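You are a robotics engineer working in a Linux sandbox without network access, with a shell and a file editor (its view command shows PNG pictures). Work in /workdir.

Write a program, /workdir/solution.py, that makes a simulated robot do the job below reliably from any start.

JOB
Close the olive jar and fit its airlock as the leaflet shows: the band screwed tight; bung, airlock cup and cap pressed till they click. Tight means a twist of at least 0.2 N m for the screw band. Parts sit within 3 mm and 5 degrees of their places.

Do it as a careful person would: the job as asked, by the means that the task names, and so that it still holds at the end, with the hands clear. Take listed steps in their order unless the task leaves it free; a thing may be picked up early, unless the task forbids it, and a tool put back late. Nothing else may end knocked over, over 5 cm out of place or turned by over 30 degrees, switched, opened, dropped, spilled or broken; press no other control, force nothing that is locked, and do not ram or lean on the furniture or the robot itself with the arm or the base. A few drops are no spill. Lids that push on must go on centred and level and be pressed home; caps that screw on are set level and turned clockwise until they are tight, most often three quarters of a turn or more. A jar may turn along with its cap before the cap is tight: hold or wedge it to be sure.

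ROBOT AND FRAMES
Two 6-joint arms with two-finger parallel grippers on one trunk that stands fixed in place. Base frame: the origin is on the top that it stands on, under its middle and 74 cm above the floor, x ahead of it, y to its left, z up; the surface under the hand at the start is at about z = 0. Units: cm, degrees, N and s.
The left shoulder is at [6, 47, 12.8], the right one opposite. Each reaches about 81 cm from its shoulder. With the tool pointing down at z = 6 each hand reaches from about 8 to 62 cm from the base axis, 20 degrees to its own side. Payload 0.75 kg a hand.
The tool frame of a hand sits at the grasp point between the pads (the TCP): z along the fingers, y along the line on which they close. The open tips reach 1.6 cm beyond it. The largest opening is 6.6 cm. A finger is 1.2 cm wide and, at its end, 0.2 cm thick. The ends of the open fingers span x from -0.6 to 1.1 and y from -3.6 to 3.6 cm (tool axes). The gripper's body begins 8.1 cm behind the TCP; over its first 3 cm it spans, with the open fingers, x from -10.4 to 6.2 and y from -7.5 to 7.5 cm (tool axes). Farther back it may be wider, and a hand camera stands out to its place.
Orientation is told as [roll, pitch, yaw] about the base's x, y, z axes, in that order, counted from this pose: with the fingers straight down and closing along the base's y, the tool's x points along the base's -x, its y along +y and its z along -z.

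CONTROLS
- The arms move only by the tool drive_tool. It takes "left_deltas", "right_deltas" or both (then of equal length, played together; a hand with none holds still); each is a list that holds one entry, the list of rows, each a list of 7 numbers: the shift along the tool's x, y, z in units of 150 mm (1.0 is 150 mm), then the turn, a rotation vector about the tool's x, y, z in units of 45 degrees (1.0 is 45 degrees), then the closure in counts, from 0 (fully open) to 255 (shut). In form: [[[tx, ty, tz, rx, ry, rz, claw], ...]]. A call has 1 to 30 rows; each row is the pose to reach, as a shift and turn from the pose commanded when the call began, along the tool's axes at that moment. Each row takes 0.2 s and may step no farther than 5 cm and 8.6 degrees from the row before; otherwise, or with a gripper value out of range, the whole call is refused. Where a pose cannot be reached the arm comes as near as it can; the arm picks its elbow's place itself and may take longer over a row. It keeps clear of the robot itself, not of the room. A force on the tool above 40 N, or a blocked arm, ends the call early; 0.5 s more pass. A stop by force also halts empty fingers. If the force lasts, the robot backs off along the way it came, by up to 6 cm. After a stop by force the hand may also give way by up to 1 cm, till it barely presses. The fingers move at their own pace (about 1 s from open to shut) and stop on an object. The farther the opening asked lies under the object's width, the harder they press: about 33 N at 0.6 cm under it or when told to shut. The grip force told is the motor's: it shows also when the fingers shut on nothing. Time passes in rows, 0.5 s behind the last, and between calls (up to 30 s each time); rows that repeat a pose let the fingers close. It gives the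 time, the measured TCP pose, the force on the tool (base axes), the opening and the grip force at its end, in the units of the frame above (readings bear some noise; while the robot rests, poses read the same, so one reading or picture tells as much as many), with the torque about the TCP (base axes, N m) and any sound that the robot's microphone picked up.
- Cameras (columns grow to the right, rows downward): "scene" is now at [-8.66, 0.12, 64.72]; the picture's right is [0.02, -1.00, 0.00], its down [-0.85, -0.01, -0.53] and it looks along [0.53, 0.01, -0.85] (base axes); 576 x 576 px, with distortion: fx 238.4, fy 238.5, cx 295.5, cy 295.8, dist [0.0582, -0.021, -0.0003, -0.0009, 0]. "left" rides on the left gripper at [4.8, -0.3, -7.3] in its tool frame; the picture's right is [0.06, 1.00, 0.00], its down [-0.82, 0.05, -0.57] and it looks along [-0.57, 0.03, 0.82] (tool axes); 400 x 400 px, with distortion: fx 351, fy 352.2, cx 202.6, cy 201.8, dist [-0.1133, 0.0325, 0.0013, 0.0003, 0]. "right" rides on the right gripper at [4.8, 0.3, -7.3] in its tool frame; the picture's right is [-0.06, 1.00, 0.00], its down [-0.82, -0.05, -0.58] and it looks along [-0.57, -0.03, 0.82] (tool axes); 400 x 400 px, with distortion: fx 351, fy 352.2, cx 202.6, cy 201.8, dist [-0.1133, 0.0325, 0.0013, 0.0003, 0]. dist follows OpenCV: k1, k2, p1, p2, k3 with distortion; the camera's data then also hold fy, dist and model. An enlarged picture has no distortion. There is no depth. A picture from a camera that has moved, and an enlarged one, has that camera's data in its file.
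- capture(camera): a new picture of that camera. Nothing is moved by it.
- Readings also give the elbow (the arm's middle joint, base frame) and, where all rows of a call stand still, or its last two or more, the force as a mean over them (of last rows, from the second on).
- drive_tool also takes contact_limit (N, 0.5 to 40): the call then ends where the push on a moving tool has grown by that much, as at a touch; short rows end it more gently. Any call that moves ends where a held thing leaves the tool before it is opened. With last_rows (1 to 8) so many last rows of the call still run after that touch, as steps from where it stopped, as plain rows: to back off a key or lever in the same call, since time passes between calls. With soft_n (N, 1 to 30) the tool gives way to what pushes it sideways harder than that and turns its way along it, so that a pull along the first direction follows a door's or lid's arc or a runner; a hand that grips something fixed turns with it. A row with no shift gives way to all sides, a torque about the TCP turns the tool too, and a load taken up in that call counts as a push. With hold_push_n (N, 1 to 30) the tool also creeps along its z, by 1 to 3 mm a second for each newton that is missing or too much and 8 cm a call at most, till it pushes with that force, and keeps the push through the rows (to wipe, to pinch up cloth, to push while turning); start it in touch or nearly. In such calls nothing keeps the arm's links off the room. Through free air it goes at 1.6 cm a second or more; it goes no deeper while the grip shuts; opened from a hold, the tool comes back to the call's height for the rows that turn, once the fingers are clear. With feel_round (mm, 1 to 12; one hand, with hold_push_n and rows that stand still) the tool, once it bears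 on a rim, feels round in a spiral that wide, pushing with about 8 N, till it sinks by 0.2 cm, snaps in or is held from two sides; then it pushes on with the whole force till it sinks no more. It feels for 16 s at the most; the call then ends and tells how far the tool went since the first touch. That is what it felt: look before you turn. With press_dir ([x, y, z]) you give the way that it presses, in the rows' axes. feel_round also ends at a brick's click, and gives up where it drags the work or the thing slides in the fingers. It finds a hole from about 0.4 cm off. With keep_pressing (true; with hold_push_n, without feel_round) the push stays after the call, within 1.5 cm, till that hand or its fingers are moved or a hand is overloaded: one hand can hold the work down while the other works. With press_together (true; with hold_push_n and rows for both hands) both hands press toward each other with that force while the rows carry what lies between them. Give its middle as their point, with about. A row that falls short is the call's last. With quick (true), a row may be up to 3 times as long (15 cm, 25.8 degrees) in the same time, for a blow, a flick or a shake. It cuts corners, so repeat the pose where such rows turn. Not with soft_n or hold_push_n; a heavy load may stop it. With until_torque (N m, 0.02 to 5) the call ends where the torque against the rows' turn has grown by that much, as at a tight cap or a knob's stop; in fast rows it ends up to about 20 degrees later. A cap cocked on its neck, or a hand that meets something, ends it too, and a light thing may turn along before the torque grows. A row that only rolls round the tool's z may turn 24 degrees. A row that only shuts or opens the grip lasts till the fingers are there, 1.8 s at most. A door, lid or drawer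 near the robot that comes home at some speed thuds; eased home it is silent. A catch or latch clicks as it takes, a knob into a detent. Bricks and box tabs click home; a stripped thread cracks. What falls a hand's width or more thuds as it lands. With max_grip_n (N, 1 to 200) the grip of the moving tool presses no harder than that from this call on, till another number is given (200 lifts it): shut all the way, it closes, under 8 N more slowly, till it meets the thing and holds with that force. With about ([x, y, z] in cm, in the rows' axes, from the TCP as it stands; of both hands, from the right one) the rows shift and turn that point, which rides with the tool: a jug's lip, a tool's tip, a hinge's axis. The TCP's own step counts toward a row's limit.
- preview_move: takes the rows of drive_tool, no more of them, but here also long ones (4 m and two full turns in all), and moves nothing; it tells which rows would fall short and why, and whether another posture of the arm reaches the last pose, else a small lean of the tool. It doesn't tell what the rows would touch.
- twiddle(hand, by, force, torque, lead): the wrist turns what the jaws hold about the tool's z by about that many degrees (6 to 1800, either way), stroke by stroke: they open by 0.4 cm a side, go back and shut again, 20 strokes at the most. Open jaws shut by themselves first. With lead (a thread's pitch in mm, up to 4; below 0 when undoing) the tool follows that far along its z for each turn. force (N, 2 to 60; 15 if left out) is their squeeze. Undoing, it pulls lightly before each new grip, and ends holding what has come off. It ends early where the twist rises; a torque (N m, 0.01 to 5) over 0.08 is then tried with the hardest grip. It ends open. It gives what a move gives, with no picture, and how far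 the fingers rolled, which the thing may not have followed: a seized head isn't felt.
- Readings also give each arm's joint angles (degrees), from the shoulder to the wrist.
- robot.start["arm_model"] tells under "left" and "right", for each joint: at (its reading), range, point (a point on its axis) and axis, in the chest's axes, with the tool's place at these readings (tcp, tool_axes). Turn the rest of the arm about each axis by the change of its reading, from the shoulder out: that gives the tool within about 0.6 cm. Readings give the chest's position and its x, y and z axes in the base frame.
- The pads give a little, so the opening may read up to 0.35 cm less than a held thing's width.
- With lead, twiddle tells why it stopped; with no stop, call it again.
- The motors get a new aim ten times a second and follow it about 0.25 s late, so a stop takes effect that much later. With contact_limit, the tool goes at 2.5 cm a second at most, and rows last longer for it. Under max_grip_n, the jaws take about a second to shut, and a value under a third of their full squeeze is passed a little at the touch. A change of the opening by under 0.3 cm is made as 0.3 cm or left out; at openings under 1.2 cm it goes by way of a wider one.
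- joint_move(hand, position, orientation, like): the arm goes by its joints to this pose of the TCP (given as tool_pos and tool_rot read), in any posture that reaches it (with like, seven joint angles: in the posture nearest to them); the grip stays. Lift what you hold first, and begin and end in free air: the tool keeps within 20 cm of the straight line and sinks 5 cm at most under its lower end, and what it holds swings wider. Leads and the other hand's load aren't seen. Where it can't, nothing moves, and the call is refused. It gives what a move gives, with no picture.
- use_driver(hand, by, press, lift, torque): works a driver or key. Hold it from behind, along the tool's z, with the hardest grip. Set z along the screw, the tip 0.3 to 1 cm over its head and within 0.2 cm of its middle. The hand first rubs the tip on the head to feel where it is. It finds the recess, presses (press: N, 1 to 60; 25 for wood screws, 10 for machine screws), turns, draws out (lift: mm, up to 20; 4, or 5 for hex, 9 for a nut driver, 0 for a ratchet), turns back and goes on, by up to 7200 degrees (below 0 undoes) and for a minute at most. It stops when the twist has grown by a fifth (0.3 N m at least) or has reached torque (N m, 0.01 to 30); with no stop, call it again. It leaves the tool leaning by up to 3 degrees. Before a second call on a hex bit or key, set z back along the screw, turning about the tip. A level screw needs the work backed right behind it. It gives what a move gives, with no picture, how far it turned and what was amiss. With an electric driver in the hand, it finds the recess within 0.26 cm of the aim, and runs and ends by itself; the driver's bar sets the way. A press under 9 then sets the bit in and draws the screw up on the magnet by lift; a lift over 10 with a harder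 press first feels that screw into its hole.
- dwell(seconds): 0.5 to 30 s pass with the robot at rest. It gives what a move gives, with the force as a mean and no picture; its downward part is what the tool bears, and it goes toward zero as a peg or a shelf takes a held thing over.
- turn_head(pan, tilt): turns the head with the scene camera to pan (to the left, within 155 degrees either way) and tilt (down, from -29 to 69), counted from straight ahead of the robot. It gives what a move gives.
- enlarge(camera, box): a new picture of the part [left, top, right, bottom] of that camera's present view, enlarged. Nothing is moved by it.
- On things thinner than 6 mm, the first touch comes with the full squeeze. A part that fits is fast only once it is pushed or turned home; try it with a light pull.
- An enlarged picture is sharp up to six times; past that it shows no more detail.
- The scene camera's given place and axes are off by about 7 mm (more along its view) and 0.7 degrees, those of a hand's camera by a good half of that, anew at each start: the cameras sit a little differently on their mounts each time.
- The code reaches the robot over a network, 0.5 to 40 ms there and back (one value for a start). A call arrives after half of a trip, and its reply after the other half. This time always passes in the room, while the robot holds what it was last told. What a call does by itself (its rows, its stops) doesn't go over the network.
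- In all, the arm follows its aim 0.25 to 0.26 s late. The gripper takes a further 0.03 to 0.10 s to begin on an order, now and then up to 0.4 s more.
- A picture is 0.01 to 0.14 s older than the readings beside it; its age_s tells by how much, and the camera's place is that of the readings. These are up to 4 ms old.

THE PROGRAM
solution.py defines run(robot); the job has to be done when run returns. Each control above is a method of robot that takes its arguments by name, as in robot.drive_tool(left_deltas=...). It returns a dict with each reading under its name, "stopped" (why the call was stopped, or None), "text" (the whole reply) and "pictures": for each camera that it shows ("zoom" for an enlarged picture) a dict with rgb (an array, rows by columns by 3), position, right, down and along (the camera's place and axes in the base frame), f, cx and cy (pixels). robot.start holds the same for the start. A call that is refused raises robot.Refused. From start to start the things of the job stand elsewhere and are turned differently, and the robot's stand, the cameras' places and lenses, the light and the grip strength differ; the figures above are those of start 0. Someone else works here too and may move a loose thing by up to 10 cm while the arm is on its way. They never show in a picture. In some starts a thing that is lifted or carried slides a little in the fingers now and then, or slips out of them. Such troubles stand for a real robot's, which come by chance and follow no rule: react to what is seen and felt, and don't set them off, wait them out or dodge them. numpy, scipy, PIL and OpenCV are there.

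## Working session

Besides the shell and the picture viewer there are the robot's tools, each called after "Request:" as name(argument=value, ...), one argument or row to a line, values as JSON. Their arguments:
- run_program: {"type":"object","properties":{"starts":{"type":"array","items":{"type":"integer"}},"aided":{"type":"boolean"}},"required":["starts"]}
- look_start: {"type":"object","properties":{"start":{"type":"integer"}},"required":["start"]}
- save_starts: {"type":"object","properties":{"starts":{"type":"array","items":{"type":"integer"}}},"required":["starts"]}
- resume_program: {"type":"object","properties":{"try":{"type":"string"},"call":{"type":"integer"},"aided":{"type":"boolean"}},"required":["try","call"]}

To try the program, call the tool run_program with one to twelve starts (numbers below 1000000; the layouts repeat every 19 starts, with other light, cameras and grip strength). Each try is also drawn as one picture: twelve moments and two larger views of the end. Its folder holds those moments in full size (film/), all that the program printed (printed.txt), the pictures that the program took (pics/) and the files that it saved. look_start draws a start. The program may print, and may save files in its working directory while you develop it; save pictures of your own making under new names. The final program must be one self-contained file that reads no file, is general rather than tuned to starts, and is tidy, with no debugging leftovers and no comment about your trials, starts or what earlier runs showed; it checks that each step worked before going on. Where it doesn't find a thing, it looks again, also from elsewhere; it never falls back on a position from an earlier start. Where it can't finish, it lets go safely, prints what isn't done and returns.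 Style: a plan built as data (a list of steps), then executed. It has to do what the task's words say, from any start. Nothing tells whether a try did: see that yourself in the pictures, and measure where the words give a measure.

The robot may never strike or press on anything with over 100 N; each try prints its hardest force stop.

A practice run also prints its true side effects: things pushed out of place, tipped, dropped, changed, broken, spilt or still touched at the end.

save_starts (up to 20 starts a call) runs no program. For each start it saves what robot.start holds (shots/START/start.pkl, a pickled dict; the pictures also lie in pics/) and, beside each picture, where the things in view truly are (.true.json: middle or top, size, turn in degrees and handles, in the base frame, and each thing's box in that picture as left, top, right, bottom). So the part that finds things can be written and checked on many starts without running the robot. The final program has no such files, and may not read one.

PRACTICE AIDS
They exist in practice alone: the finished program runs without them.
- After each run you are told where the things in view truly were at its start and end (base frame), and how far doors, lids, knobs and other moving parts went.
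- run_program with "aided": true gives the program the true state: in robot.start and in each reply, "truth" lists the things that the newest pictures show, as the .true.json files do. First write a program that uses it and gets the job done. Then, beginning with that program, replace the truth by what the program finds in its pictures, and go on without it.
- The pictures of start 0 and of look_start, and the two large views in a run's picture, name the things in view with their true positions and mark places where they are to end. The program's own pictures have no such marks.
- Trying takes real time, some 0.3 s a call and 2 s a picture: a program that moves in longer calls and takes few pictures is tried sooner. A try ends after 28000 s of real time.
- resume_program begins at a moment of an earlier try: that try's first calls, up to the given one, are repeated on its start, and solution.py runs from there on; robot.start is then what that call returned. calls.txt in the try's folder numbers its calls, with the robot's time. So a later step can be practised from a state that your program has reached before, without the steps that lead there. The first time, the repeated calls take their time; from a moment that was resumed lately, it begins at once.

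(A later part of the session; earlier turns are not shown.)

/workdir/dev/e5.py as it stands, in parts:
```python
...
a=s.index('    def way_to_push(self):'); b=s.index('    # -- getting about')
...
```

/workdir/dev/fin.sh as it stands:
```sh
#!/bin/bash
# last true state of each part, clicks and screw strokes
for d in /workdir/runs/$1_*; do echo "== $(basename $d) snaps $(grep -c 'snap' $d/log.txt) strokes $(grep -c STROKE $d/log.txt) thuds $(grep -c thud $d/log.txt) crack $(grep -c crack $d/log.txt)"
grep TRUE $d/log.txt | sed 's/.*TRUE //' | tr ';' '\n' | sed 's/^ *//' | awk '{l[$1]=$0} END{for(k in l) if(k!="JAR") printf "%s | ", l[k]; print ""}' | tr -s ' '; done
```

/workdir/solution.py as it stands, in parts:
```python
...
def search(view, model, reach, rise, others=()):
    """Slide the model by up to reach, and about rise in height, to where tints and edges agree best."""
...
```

```bash
cd /workdir; dev/fin.sh 074 | cut -c1-420; for s in 107 109 146; do echo == $s; grep -E "GAUGE (band|cap|bung)|TROUBLE" runs/074_start$s/log.txt | cut -c1-150; done
```

```text
== 074_start100 snaps 3 strokes 7 thuds 0 crack 0
bung [-0.1 0.1 18.4] tilt 0 | cap [-0.1 0. 24.7] tilt 0 | weight [-0.1 0. 14.4] tilt 0 | lid [-0.1 0.1 17.2] tilt 0 | cup [-0.1 0.1 21.4] tilt 0 | band [ 0. 0. 16.2] tilt 0 yaw -131.0 | seal [ 0. 0. 16.3] tilt 0 | float [-0.1 0.1 22.1] tilt 0 | 
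== 074_start101 snaps 3 strokes 7 thuds 0 crack 0
bung [ 0. 0.1 18.4] tilt 0 | cap [ 0. 0.1 24.7] tilt 0 | weight [-0.1 0. 14.4] tilt 0 | lid [ 0. 0.1 17.2] tilt 0 | cup [ 0. 0.1 21.4] tilt 0 | band [ 0. 0. 16.2] tilt 0 yaw -155.0 | seal [ 0. 0. 16.3] tilt 0 | float [ 0. 0.1 22.1] tilt 0 | 
== 074_start103 snaps 3 strokes 7 thuds 0 crack 0
bung [ 0.2 0. 18.4] tilt 0 | cap [ 0.2 0. 24.7] tilt 0 | weight [ 0. -0.1 14.4] tilt 0 | lid [ 0.2 0. 17.2] tilt 0 | cup [ 0.2 0. 21.4] tilt 0 | band [ 0. 0. 16.2] tilt 0 yaw -86.0 | seal [ 0.1 0.1 16.3] tilt 0 | float [ 0.1 0.1 22.1] tilt 0 | 
== 074_start104 snaps 3 strokes 7 thuds 0 crack 0
bung [-0.1 0. 18.4] tilt 0 | cap [-0.2 0. 24.7] tilt 0 | weight [-0.1 0.1 14.4] tilt 0 | lid [-0.1 0. 17.2] tilt 0 | cup [-0.1 0. 21.4] tilt 0 | band [ 0. 0. 16.2] tilt 0 yaw -17.0 | seal [-0.1 0.1 16.3] tilt 0 | float [-0.1 -0.1 22.1] tilt 0 | 
== 074_start105 snaps 3 strokes 7 thuds 0 crack 0
bung [-0.1 0.1 18.4] tilt 0 | cap [-0.1 0.2 24.7] tilt 0 | weight [ 0. 0. 14.4] tilt 0 | lid [-0.1 0.1 17.2] tilt 0 | cup [-0.1 0.1 21.4] tilt 0 | band [ 0. 0. 16.2] tilt 0 yaw -85.0 | seal [-0.1 0.1 16.3] tilt 0 | float [-0.1 0.1 22.1] tilt 0 | 
== 074_start107 snaps 3 strokes 7 thuds 0 crack 0
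bung [-0.1 0. 18.4] tilt 0 | cap [ 0. 0. 24.7] tilt 0 | weight [-0.1 0. 14.4] tilt 0 | lid [-0.1 0. 17.2] tilt 0 | cup [-0.1 0. 21.4] tilt 0 | band [ 0. 0. 16.2] tilt 0 yaw 142.0 | seal [ 0. 0. 16.4] tilt 2 | float [-0.1 -0.1 22.1] tilt 0 | 
== 074_start109 snaps 3 strokes 7 thuds 0 crack 0
bung [ 0. 0. 18.4] tilt 0 | cap [ 0. 0. 24.7] tilt 0 | weight [ 0. 0.2 14.4] tilt 0 | lid [ 0. 0. 17.2] tilt 0 | cup [ 0. -0.1 21.4] tilt 0 | band [ 0. 0. 16.2] tilt 0 yaw 158.0 | seal [ 0. 0.1 16.4] tilt 2 | float [-0.1 0. 22.1] tilt 0 | 
== 074_start110 snaps 3 strokes 7 thuds 0 crack 0
bung [ 0. 0. 18.4] tilt 0 | cap [ 0. 0.1 24.7] tilt 0 | weight [ 0. 0.2 14.4] tilt 0 | lid [ 0. 0. 17.2] tilt 0 | cup [ 0. 0. 21.4] tilt 0 | band [ 0. 0. 16.2] tilt 0 yaw 78.0 | seal [ 0. 0. 16.3] tilt 0 | float [ 0.1 0.1 22.1] tilt 0 | 
== 074_start112 snaps 3 strokes 7 thuds 0 crack 0
bung [ 0.1 -0.1 18.4] tilt 0 | cap [ 0.1 -0.1 24.7] tilt 0 | weight [ 0. -0.1 14.4] tilt 0 | lid [ 0.1 -0.1 17.2] tilt 0 | cup [ 0. -0.1 21.4] tilt 0 | band [ 0. 0. 16.2] tilt 0 yaw 126.0 | seal [ 0. -0.1 16.3] tilt 0 | float [-0.1 -0.1 22.1] tilt 0 | 
== 074_start113 snaps 3 strokes 7 thuds 0 crack 0
bung [ 0. -0.1 18.4] tilt 0 | cap [ 0. -0.1 24.7] tilt 0 | weight [ 0. -0.2 14.4] tilt 0 | lid [ 0. -0.1 17.2] tilt 0 | cup [ 0. -0.1 21.4] tilt 0 | band [ 0. 0. 16.2] tilt 0 yaw 142.0 | seal [-0.1 0. 16.3] tilt 0 | float [-0.1 -0.1 22.1] tilt 0 | 
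== 074_start117 snaps 3 strokes 7 thuds 0 crack 0
bung [-0.1 0.1 18.4] tilt 0 | cap [-0.1 0.1 24.7] tilt 0 | weight [-0.2 0.1 14.4] tilt 0 | lid [-0.1 0.1 17.2] tilt 0 | cup [-0.1 0.1 21.4] tilt 0 | band [ 0. 0. 16.2] tilt 0 yaw 129.0 | seal [ 0. 0.1 16.3] tilt 0 | float [-0.1 0. 22.1] tilt 0 | 
== 074_start146 snaps 3 strokes 9 thuds 0 crack 0
bung [ 0.2 0. 18.4] tilt 0 | cap [ 0.2 -0.1 24.7] tilt 0 | weight [-0.1 0.2 14.4] tilt 0 | lid [ 0.2 0. 17.2] tilt 0 | cup [ 0.2 0. 21.4] tilt 0 | band [ 0. 0. 16.2] tilt 0 yaw -96.0 | seal [ 0. -0.1 16.3] tilt 0 | float [ 0.2 -0.1 22.1] tilt 0 | 
== 107
[127 242] GAUGE band held [-0.07 -0.08  0.88] slant 5.1 sup 0.87 w 5.75
[132 249] GAUGE band free [-0.06 -0.06  0.85] slant 6.7 sup 0.95 w 6.6
[132 249] TROUBLE the band does not lie in its place
[146 282] GAUGE band free [ 0.03 -0.08  0.12] slant 7.0 sup 0.92 w 6.6
[167 318] GAUGE band held [0.03 0.   0.7 ] slant 0.2 sup 0.98 w 5.75
[172 324] GAUGE band free [-0.03  0.02  0.6 ] slant 2.1 sup 0.90 w 6.6
[275 532] GAUGE bung held [ 0.   -0.08  1.18] slant 1.1 sup 0.99 w 2.5
[278 548] GAUGE bung held [-0.05 -0.04  0.13] slant 3.5 sup 1.00 w 2.5
[282 556] GAUGE bung free [-0.07 -0.02  0.11] slant 0.8 sup 0.97 w 3.48
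[391 744] GAUGE cap held [-0.   -0.04  0.19] slant 0.5 sup 0.95 w 4.16
[396 752] GAUGE cap free [-0.   -0.06  0.18] slant 0.6 sup 0.94 w 5.15
== 109
[129 231] GAUGE band held [-0.08 -0.05  1.42] slant 1.2 sup 0.97 w 5.7
[132 250] GAUGE band held [ 0.01 -0.03  0.71] slant 1.2 sup 0.99 w 5.7
[136 256] GAUGE band free [0.1  0.14 0.92] slant 23.1 sup 0.58 w 6.59
[136 256] TROUBLE the band does not lie in its place
[149 289] GAUGE band free [-0.02 -0.01  0.82] slant 25.7 sup 0.91 w 6.59
[190 375] GAUGE band held [-0.   -0.05  1.07] slant 1.8 sup 0.98 w 5.74
[193 394] GAUGE band held [-0.07 -0.15  0.61] slant 2.4 sup 0.99 w 5.7
[197 400] GAUGE band free [-0.05 -0.08  0.57] slant 2.3 sup 0.93 w 6.59
[305 614] GAUGE bung held [-0.04 -0.14  1.2 ] slant 0.5 sup 0.99 w 2.48
[308 628] GAUGE bung held [ 0.01 -0.09  0.11] slant 0.5 sup 1.00 w 2.48
[312 635] GAUGE bung free [-0.05 -0.02  0.11] slant 0.8 sup 0.96 w 3.48
[455 919] GAUGE cap held [-0.03  0.    0.71] slant 17.3 sup 0.97 w 4.14
[457 923] TROUBLE the cap does not go into its place
[494 988] GAUGE cap held [-0.06  0.13  0.3 ] slant 4.8 sup 0.99 w 4.11
[499 994] GAUGE cap free [-0.05  0.09  0.13] slant 0.5 sup 0.90 w 5.11
== 146
[132 266] GAUGE band held [ 0.13 -0.11  1.28] slant 0.2 sup 0.88 w 5.73
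[135 275] GAUGE band held [-0.07 -0.04  0.61] slant 0.5 sup 0.90 w 5.7
[139 280] GAUGE band free [-0.08 -0.05  0.63] slant 0.7 sup 0.98 w 6.59
[307 650] GAUGE bung held [ 0.06 -0.18  1.17] slant 0.9 sup 0.99 w 2.5
[310 672] GAUGE bung held [ 0.   -0.21  1.22] slant 2.8 sup 0.99 w 2.5
[311 676] TROUBLE the bung does not go into its place
[345 755] GAUGE bung held [ 0.04 -0.16  1.17] slant 0.4 sup 1.00 w 2.5
[348 776] GAUGE bung held [ 1.01 -0.49  1.24] slant 2.4 sup 0.94 w 2.5
[357 796] GAUGE bung held [ 0.14 -0.22  1.18] slant 1.1 sup 0.99 w 2.5
[360 807] GAUGE bung held [ 0.15 -0.05  0.11] slant 1.0 sup 1.00 w 2.5
[364 815] GAUGE bung free [0.08 0.02 0.12] slant 1.1 sup 0.96 w 3.49
[376 839] TROUBLE the cup is not where it was expected
[523 1119] GAUGE cap held [ 0.04 -0.07  0.14] slant 0.1 sup 0.98 w 4.11
[528 1125] GAUGE cap free [-0.02  0.04  0.13] slant 0.8 sup 0.95 w 5.1
```

```bash
cd /workdir; cat src/[a-y]_*.py > solution.py; python3 -m py_compile solution.py; awk 'length>120' solution.py; wc -l solution.py; python3 - <<'E'
import ast,re,collections
src=open('/workdir/solution.py').read(); t=ast.parse(src)
words=collections.Counter(re.findall(r'[A-Za-z_]\w*',src))
defs=[n.name for n in ast.walk(t) if isinstance(n,(ast.FunctionDef,ast.ClassDef))]
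for n in ast.walk(t):
    if isinstance(n,ast.Name) and isinstance(n.ctx,ast.Store): defs.append(n.id)
    if isinstance(n,ast.alias): defs.append(n.asname or n.name)
    if isinstance(n,ast.arg): defs.append(n.arg)
    if isinstance(n,ast.Attribute) and isinstance(n.ctx,ast.Store): defs.append(n.attr)
print('once only:',sorted({d for d in defs if words[d]<2}))
for f in ast.walk(t):
    if isinstance(f,ast.FunctionDef):
        st={n.id for n in ast.walk(f) if isinstance(n,ast.Name) and isinstance(n.ctx,ast.Store)}|{a.arg for a in f.args.args}
        ld={n.id for n in ast.walk(f) if isinstance(n,ast.Name) and isinstance(n.ctx,ast.Load)}
        if st-ld-{'_','self'}: print(f.name,st-ld-{'_','self'})
print([l for l in src.split('\n') if re.search(r'truth|open\(|pickle|debug|TODO|\btrial|start \d',l)])
E
grep -n -B3 -A2 "^# -----" solution.py | grep -c . ; cp -r src /tmp/src_075; cp solution.py /tmp/final_075.py
```

```text
1947 solution.py
once only: ['run']
edges {'others'}
[]
55
```

Request:
run_program(
  starts=[312,313,314,315,316,317,318,319,320,321,322,323],
)

```text
start 312: the program ran to its end; ended at 1307 s after 671 calls; force stops 0; side effects: none; picture: runs/075_start312/film.png
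truly, at the start (base frame, cm): olive jar middle [27.6, -8.0, 8.3], turned -98.0 degrees; stoneware weight middle [12.9, 2.6, 1.3], turned 97.0 degrees; rubber seal middle [38.6, 0.1, 0.4], turned -93.0 degrees; lid with a hole middle [14.3, 29.9, 1.1], turned -12.0 degrees; airlock float middle [26.2, -34.2, 1.7], turned 27.0 degrees; screw band middle [38.4, 15.5, 0.9], turned 5.0 degrees; rubber bung middle [37.5, -32.8, 1.3], turned 27.0 degrees; airlock cup middle [45.3, -8.3, 1.8], turned 167.0 degrees; airlock cap middle [18.8, -21.5, 0.6], turned -34.0 degrees; airlock holder middle [35.5, -21.0, 1.1], turned -90.0 degrees
truly, at the end (base frame, cm): olive jar middle [26.7, -10.0, 8.3], turned -120.0 degrees; stoneware weight middle [26.6, -10.2, 14.4], turned -50.0 degrees; lid with a hole middle [26.6, -9.9, 17.2], turned 179.0 degrees; screw band middle [26.7, -10.0, 16.2], turned 43.0 degrees; rubber bung middle [26.6, -9.9, 18.4], turned 49.0 degrees; airlock cup middle [26.6, -9.9, 21.4], turned -74.0 degrees; airlock cap middle [26.6, -9.9, 24.6], turned -64.0 degrees; airlock holder middle [35.5, -21.0, 1.1], turned -90.0 degrees
put weight: the weight is not where it was expected
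screw band: the band is not where it was expected
put cup: the right hand has lost what it held
put cap: the cap does not go into its place
done

start 313: the program ran to its end; ended at 847 s after 455 calls; force stops 0; side effects: none; picture: runs/075_start313/film.png
truly, at the start (base frame, cm): olive jar middle [30.5, 10.1, 8.3], turned 67.0 degrees; stoneware weight middle [7.1, 28.3, 1.3], turned -146.0 degrees; rubber seal middle [37.9, 44.1, 0.4], turned 174.0 degrees; lid with a hole middle [36.5, 34.3, 1.1], turned -101.0 degrees; airlock float middle [41.1, 2.3, 1.7], turned 166.0 degrees; screw band middle [21.4, 31.7, 0.9], turned -154.0 degrees; rubber bung middle [37.7, 21.2, 1.3], turned -176.0 degrees; airlock cup middle [19.3, -6.1, 1.8], turned 166.0 degrees; airlock cap middle [30.0, -27.2, 0.6], turned -10.0 degrees; airlock holder middle [30.5, -6.0, 1.1], turned -90.0 degrees; leaflet middle [59.9, 38.5, 13.3], turned -97.0 degrees
truly, at the end (base frame, cm): olive jar middle [29.7, 10.9, 8.3], turned 54.0 degrees; stoneware weight middle [29.7, 10.9, 14.4], turned -96.0 degrees; rubber seal middle [29.7, 11.0, 16.3], turned 108.0 degrees; lid with a hole middle [29.7, 10.9, 17.2], turned -155.0 degrees; screw band middle [29.7, 10.9, 16.2], turned -28.0 degrees; rubber bung middle [29.7, 10.9, 18.4], turned -150.0 degrees; airlock cup middle [29.7, 10.9, 21.4], turned -132.0 degrees; airlock cap middle [29.7, 10.9, 24.6], turned 56.0 degrees; leaflet middle [59.9, 38.5, 13.3], turned -97.0 degrees
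put seal: the left hand has lost what it held
done

start 314: the program ran to its end; ended at 1035 s after 525 calls; force stops 0; side effects: none; picture: runs/075_start314/film.png
truly, at the start (base frame, cm): olive jar middle [19.6, -4.5, 8.3], turned -38.0 degrees; stoneware weight middle [31.6, 6.3, 1.3], turned 93.0 degrees; rubber seal middle [37.8, -15.8, 0.4], turned 16.0 degrees; lid with a hole middle [7.3, -17.9, 1.1], turned 111.0 degrees; airlock float middle [32.7, -35.2, 1.7], turned 37.0 degrees; screw band middle [20.3, 24.1, 0.9], turned -84.0 degrees; rubber bung middle [13.8, -28.1, 1.3], turned -131.0 degrees; airlock cup middle [1.9, -32.0, 1.8], turned -53.0 degrees; airlock cap middle [24.1, -30.6, 0.6], turned 20.0 degrees; airlock holder middle [25.5, -21.0, 1.1], turned -90.0 degrees; leaflet middle [53.0, 23.1, 13.3], turned -83.0 degrees
truly, at the end (base frame, cm): olive jar middle [19.5, -4.5, 8.3], turned -38.0 degrees; lid with a hole middle [19.6, -4.6, 17.2], turned 108.0 degrees; screw band middle [19.5, -4.5, 16.2], turned -73.0 degrees; rubber bung middle [19.6, -4.6, 18.4], turned -120.0 degrees; airlock cup middle [19.6, -4.6, 21.4], turned -98.0 degrees; airlock cap middle [19.6, -4.6, 24.6], turned 55.0 degrees; airlock holder middle [25.5, -21.0, 1.1], turned -90.0 degrees; leaflet middle [53.0, 23.1, 13.3], turned -83.0 degrees
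put cup: the right arm does not reach its goal
put cup: no hand can get at the cup
put cup: no hand can get at the cup
put cup: the cup is not where it was expected
put cup: the cup is nowhere to be seen
put cup: no hand can get at the cup
put cup: no hand can get at the cup
done

start 315: the program ran to its end; ended at 934 s after 492 calls; force stops 0; side effects: none; picture: runs/075_start315/film.png
truly, at the start (base frame, cm): olive jar middle [27.9, -6.1, 8.3], turned -101.0 degrees; stoneware weight middle [14.6, -19.1, 1.3], turned -106.0 degrees; rubber seal middle [27.0, 30.2, 0.4], turned -1.0 degrees; lid with a hole middle [39.1, 15.8, 1.1], turned 92.0 degrees; airlock float middle [7.2, -20.1, 1.7], turned 162.0 degrees; screw band middle [40.0, -2.3, 0.9], turned -165.0 degrees; rubber bung middle [53.2, -34.3, 1.3], turned 44.0 degrees; airlock cup middle [48.6, -15.4, 1.8], turned -63.0 degrees; airlock cap middle [22.1, -27.8, 0.6], turned -99.0 degrees; airlock holder middle [35.5, -21.0, 1.1], turned -90.0 degrees; leaflet middle [63.7, 19.7, 13.3], turned -99.0 degrees
truly, at the end (base frame, cm): olive jar middle [27.9, -6.2, 8.3], turned -103.0 degrees; stoneware weight middle [27.9, -6.0, 14.4], turned -122.0 degrees; rubber seal middle [27.9, -6.1, 16.3], turned -9.0 degrees; lid with a hole middle [27.8, -6.1, 17.2], turned 72.0 degrees; screw band middle [27.9, -6.2, 16.2], turned 41.0 degrees; rubber bung middle [27.8, -6.1, 18.4], turned 91.0 degrees; airlock cup middle [27.8, -6.1, 21.4], turned -140.0 degrees; airlock cap middle [27.8, -6.1, 24.6], turned -89.0 degrees; airlock holder middle [35.5, -21.0, 1.1], turned -90.0 degrees
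put bung: the bung is not where it was expected
done

start 316: the program ran to its end; ended at 784 s after 440 calls; force stops 0; side effects: none; picture: runs/075_start316/film.png
truly, at the start (base frame, cm): olive jar middle [17.8, -7.1, 8.3], turned 103.0 degrees; stoneware weight middle [37.3, 16.2, 1.3], turned 114.0 degrees; rubber seal middle [19.3, 27.6, 0.4], turned -94.0 degrees; lid with a hole middle [24.3, 7.6, 1.1], turned 14.0 degrees; airlock float middle [24.7, -32.5, 1.7], turned -137.0 degrees; screw band middle [32.4, 28.3, 0.9], turned -179.0 degrees; rubber bung middle [29.8, 17.8, 1.3], turned 160.0 degrees; airlock cup middle [46.5, -13.2, 1.8], turned -154.0 degrees; airlock cap middle [43.2, -2.9, 0.6], turned 141.0 degrees; airlock holder middle [35.5, -11.0, 1.1], turned -90.0 degrees; leaflet middle [61.5, 22.4, 13.3], turned -84.0 degrees
truly, at the end (base frame, cm): olive jar middle [17.9, -7.4, 8.3], turned 100.0 degrees; stoneware weight middle [17.7, -7.4, 14.4], turned 78.0 degrees; lid with a hole middle [17.9, -7.3, 17.2], turned -2.0 degrees; screw band middle [17.9, -7.4, 16.2], turned 147.0 degrees; airlock cup middle [17.9, -7.3, 21.4], turned -111.0 degrees; airlock cap middle [17.9, -7.3, 24.6], turned 164.0 degrees; leaflet middle [61.5, 22.4, 13.3], turned -84.0 degrees
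done

start 317: the program ran to its end; ended at 1034 s after 520 calls; force stops 0; side effects: none; picture: runs/075_start317/film.png
truly, at the start (base frame, cm): olive jar middle [41.7, 5.1, 8.3], turned 17.0 degrees; stoneware weight middle [19.9, -7.4, 1.3], turned 83.0 degrees; rubber seal middle [41.8, 19.4, 0.4], turned -33.0 degrees; lid with a hole middle [26.1, 1.3, 1.1], turned 16.0 degrees; airlock float middle [35.9, -22.2, 1.7], turned -161.0 degrees; screw band middle [31.1, 40.0, 0.9], turned -33.0 degrees; rubber bung middle [54.0, -20.7, 1.3], turned -98.0 degrees; airlock cup middle [26.4, 15.6, 1.8], turned 99.0 degrees; airlock cap middle [16.1, -23.5, 0.6], turned -17.0 degrees; airlock holder middle [35.5, -11.0, 1.1], turned -90.0 degrees; leaflet middle [61.6, 30.4, 13.3], turned -92.0 degrees
truly, at the end (base frame, cm): olive jar middle [41.5, 7.3, 8.3], turned 17.0 degrees; stoneware weight middle [41.5, 7.4, 14.4], turned 110.0 degrees; lid with a hole middle [41.4, 7.3, 17.2], turned 17.0 degrees; airlock float middle [41.5, 7.1, 22.1], turned -136.0 degrees; screw band middle [41.5, 7.3, 16.2], turned -101.0 degrees; rubber bung middle [41.4, 7.3, 18.4], turned -20.0 degrees; airlock cup middle [41.4, 7.3, 21.4], turned 142.0 degrees; airlock cap middle [41.4, 7.3, 24.6], turned 31.0 degrees; leaflet middle [61.6, 30.4, 13.3], turned -92.0 degrees
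done

start 318: the program ran to its end; ended at 1097 s after 559 calls; force stops 0; side effects: none; picture: runs/075_start318/film.png
truly, at the start (base frame, cm): olive jar middle [21.8, 5.1, 8.3], turned -43.0 degrees; stoneware weight middle [43.2, 28.3, 1.3], turned -103.0 degrees; rubber seal middle [4.0, 32.7, 0.4], turned 42.0 degrees; lid with a hole middle [8.6, 10.5, 1.1], turned 178.0 degrees; airlock float middle [27.5, -23.7, 1.7], turned 172.0 degrees; screw band middle [43.7, 12.1, 0.9], turned 83.0 degrees; rubber bung middle [35.5, 0.1, 1.3], turned -24.0 degrees; airlock cup middle [48.6, -7.1, 1.8], turned 79.0 degrees; airlock cap middle [14.0, -16.6, 0.6], turned 103.0 degrees; airlock holder middle [30.5, -11.0, 1.1], turned -90.0 degrees; leaflet middle [60.6, 23.7, 13.3], turned -87.0 degrees
truly, at the end (base frame, cm): olive jar middle [21.7, 5.1, 8.3], turned -43.0 degrees; stoneware weight middle [21.7, 5.2, 14.4], turned -8.0 degrees; lid with a hole middle [21.6, 5.2, 17.2], turned -179.0 degrees; screw band middle [21.7, 5.1, 16.2], turned -86.0 degrees; rubber bung middle [21.6, 5.2, 18.4], turned 47.0 degrees; airlock cup middle [21.6, 5.2, 21.4], turned -89.0 degrees; airlock cap middle [21.6, 5.2, 24.6], turned 123.0 degrees; leaflet middle [60.6, 23.7, 13.3], turned -87.0 degrees
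put weight: the weight is not where it was expected
put seal: the seal is not where it was expected
done

start 319: the program ran to its end; ended at 880 s after 447 calls; force stops 0; side effects: none; picture: runs/075_start319/film.png
truly, at the start (base frame, cm): olive jar middle [30.4, -3.0, 8.3], turned -150.0 degrees; stoneware weight middle [17.9, 6.8, 1.3], turned 53.0 degrees; rubber seal middle [31.3, 9.8, 0.4], turned -83.0 degrees; lid with a hole middle [48.5, -15.6, 1.1], turned 140.0 degrees; airlock float middle [19.7, -14.2, 1.7], turned -104.0 degrees; screw band middle [15.2, 19.0, 0.9], turned 57.0 degrees; rubber bung middle [42.8, 6.6, 1.3], turned 146.0 degrees; airlock cup middle [28.8, -42.5, 1.8], turned -51.0 degrees; airlock cap middle [12.4, -11.8, 0.6], turned 42.0 degrees; airlock holder middle [35.5, -21.0, 1.1], turned -90.0 degrees; leaflet middle [67.1, 17.5, 13.3], turned -83.0 degrees
truly, at the end (base frame, cm): olive jar middle [30.3, -3.0, 8.3], turned -150.0 degrees; stoneware weight middle [30.3, -3.1, 14.4], turned 96.0 degrees; lid with a hole middle [30.2, -2.9, 17.2], turned 154.0 degrees; screw band middle [30.3, -3.0, 16.2], turned 76.0 degrees; rubber bung middle [30.2, -2.9, 18.4], turned 45.0 degrees; airlock cup middle [30.2, -2.9, 21.4], turned -110.0 degrees; airlock cap middle [30.2, -2.9, 24.6], turned 23.0 degrees; airlock holder middle [35.5, -21.0, 1.1], turned -90.0 degrees
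put bung: the bung is not where it was expected
done

start 320: the program ran to its end; ended at 926 s after 482 calls; force stops 0; side effects: none; picture: runs/075_start320/film.png
truly, at the start (base frame, cm): olive jar middle [25.4, 5.1, 8.3], turned -68.0 degrees; stoneware weight middle [9.1, -7.2, 1.3], turned 123.0 degrees; rubber seal middle [21.9, 27.1, 0.4], turned -94.0 degrees; lid with a hole middle [39.3, 4.2, 1.1], turned 176.0 degrees; airlock float middle [26.3, -7.4, 1.7], turned -73.0 degrees; screw band middle [32.9, 35.1, 0.9], turned -68.0 degrees; rubber bung middle [9.8, 4.2, 1.3], turned 146.0 degrees; airlock cup middle [18.8, -18.3, 1.8], turned 115.0 degrees; airlock cap middle [28.9, -39.8, 0.6], turned -92.0 degrees; airlock holder middle [30.5, -16.0, 1.1], turned -90.0 degrees; leaflet middle [58.8, 28.1, 13.3], turned -81.0 degrees
truly, at the end (base frame, cm): olive jar middle [25.4, 5.2, 8.3], turned -68.0 degrees; stoneware weight middle [25.4, 5.2, 14.4], turned 130.0 degrees; rubber seal middle [25.4, 5.1, 16.3], turned -108.0 degrees; lid with a hole middle [25.3, 5.1, 17.2], turned -124.0 degrees; airlock float middle [25.3, 5.2, 22.1], turned 125.0 degrees; screw band middle [25.4, 5.2, 16.2], turned 64.0 degrees; rubber bung middle [25.3, 5.1, 18.4], turned -176.0 degrees; airlock cup middle [25.3, 5.1, 21.4], turned -127.0 degrees; airlock cap middle [25.3, 5.1, 24.7], turned 112.0 degrees; leaflet middle [58.8, 28.1, 13.3], turned -81.0 degrees; airlock holder middle [30.5, -16.0, 1.1], turned -90.0 degrees
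done

start 321: the program ran to its end; ended at 937 s after 503 calls; force stops 0; side effects: none; picture: runs/075_start321/film.png
truly, at the start (base frame, cm): olive jar middle [20.8, 10.0, 8.3], turned -83.0 degrees; stoneware weight middle [0.7, 9.9, 1.3], turned -145.0 degrees; rubber seal middle [20.4, 34.2, 0.4], turned 13.0 degrees; lid with a hole middle [44.3, 16.4, 1.1], turned -162.0 degrees; airlock float middle [27.7, -16.1, 1.7], turned 170.0 degrees; screw band middle [34.2, 12.5, 0.9], turned 12.0 degrees; rubber bung middle [42.8, 4.8, 1.3], turned 128.0 degrees; airlock cup middle [14.9, -13.7, 1.8], turned -88.0 degrees; airlock cap middle [34.5, 2.6, 0.6], turned -92.0 degrees; leaflet middle [41.0, 52.0, 13.3], turned -104.0 degrees; airlock holder middle [30.5, -6.0, 1.1], turned -90.0 degrees
truly, at the end (base frame, cm): olive jar middle [20.8, 10.1, 8.3], turned -85.0 degrees; lid with a hole middle [20.7, 10.1, 17.2], turned 76.0 degrees; screw band middle [20.8, 10.1, 16.2], turned 137.0 degrees; rubber bung middle [20.7, 10.1, 18.4], turned 90.0 degrees; airlock cup middle [20.7, 10.1, 21.4], turned -96.0 degrees; airlock cap middle [20.7, 10.1, 24.7], turned 7.0 degrees; leaflet middle [41.0, 52.0, 13.3], turned -104.0 degrees
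done

start 322: the program ran to its end; ended at 975 s after 485 calls; force stops 0; side effects: none; picture: runs/075_start322/film.png
truly, at the start (base frame, cm): olive jar middle [23.5, 8.9, 8.3], turned -70.0 degrees; stoneware weight middle [35.7, 3.2, 1.3], turned 142.0 degrees; rubber seal middle [24.8, 24.4, 0.4], turned 44.0 degrees; lid with a hole middle [20.5, 43.9, 1.1], turned 96.0 degrees; airlock float middle [50.3, -15.1, 1.7], turned 168.0 degrees; screw band middle [33.1, 35.6, 0.9], turned 3.0 degrees; rubber bung middle [14.9, -22.6, 1.3], turned 126.0 degrees; airlock cup middle [35.6, 19.1, 1.8], turned 167.0 degrees; airlock cap middle [43.4, -16.1, 0.6], turned 16.0 degrees; airlock holder middle [30.5, -6.0, 1.1], turned -90.0 degrees; leaflet middle [55.3, 41.2, 13.3], turned -81.0 degrees
truly, at the end (base frame, cm): olive jar middle [23.5, 9.0, 8.3], turned -70.0 degrees; rubber seal middle [23.5, 9.1, 16.3], turned 33.0 degrees; lid with a hole middle [23.5, 9.2, 17.2], turned 101.0 degrees; screw band middle [23.5, 9.0, 16.2], turned 127.0 degrees; rubber bung middle [23.5, 9.2, 18.4], turned 6.0 degrees; airlock cup middle [23.5, 9.2, 21.4], turned 113.0 degrees; airlock cap middle [23.5, 9.2, 24.6], turned 74.0 degrees; leaflet middle [55.3, 41.2, 13.3], turned -81.0 degrees
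put bung: the bung is not where it was expected
put bung: there is no free way for the right arm
done

start 323: the program ran to its end; ended at 934 s after 464 calls; force stops 0; side effects: none; picture: runs/075_start323/film.png
truly, at the start (base frame, cm): olive jar middle [35.8, -1.9, 8.3], turned -153.0 degrees; stoneware weight middle [14.0, -5.2, 1.3], turned -83.0 degrees; rubber seal middle [15.7, 34.1, 0.4], turned 129.0 degrees; lid with a hole middle [29.0, 13.6, 1.1], turned -144.0 degrees; airlock float middle [21.8, 1.8, 1.7], turned -37.0 degrees; screw band middle [36.6, 23.0, 0.9], turned -67.0 degrees; rubber bung middle [25.8, -24.7, 1.3], turned -91.0 degrees; airlock cup middle [19.2, -13.6, 1.8], turned -100.0 degrees; airlock cap middle [26.1, -31.3, 0.6], turned 84.0 degrees; airlock holder middle [30.5, -16.0, 1.1], turned -90.0 degrees; leaflet middle [55.2, 33.4, 13.3], turned -97.0 degrees
truly, at the end (base frame, cm): olive jar middle [30.4, 0.4, 8.3], turned -160.0 degrees; lid with a hole middle [30.5, 0.3, 17.2], turned 173.0 degrees; screw band middle [30.4, 0.4, 16.2], turned 61.0 degrees; rubber bung middle [30.5, 0.3, 18.4], turned -92.0 degrees; airlock cup middle [30.5, 0.3, 21.4], turned -117.0 degrees; airlock cap middle [30.5, 0.3, 24.6], turned -147.0 degrees; leaflet middle [55.2, 33.4, 13.3], turned -97.0 degrees; airlock holder middle [30.5, -16.0, 1.1], turned -90.0 degrees
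done
```

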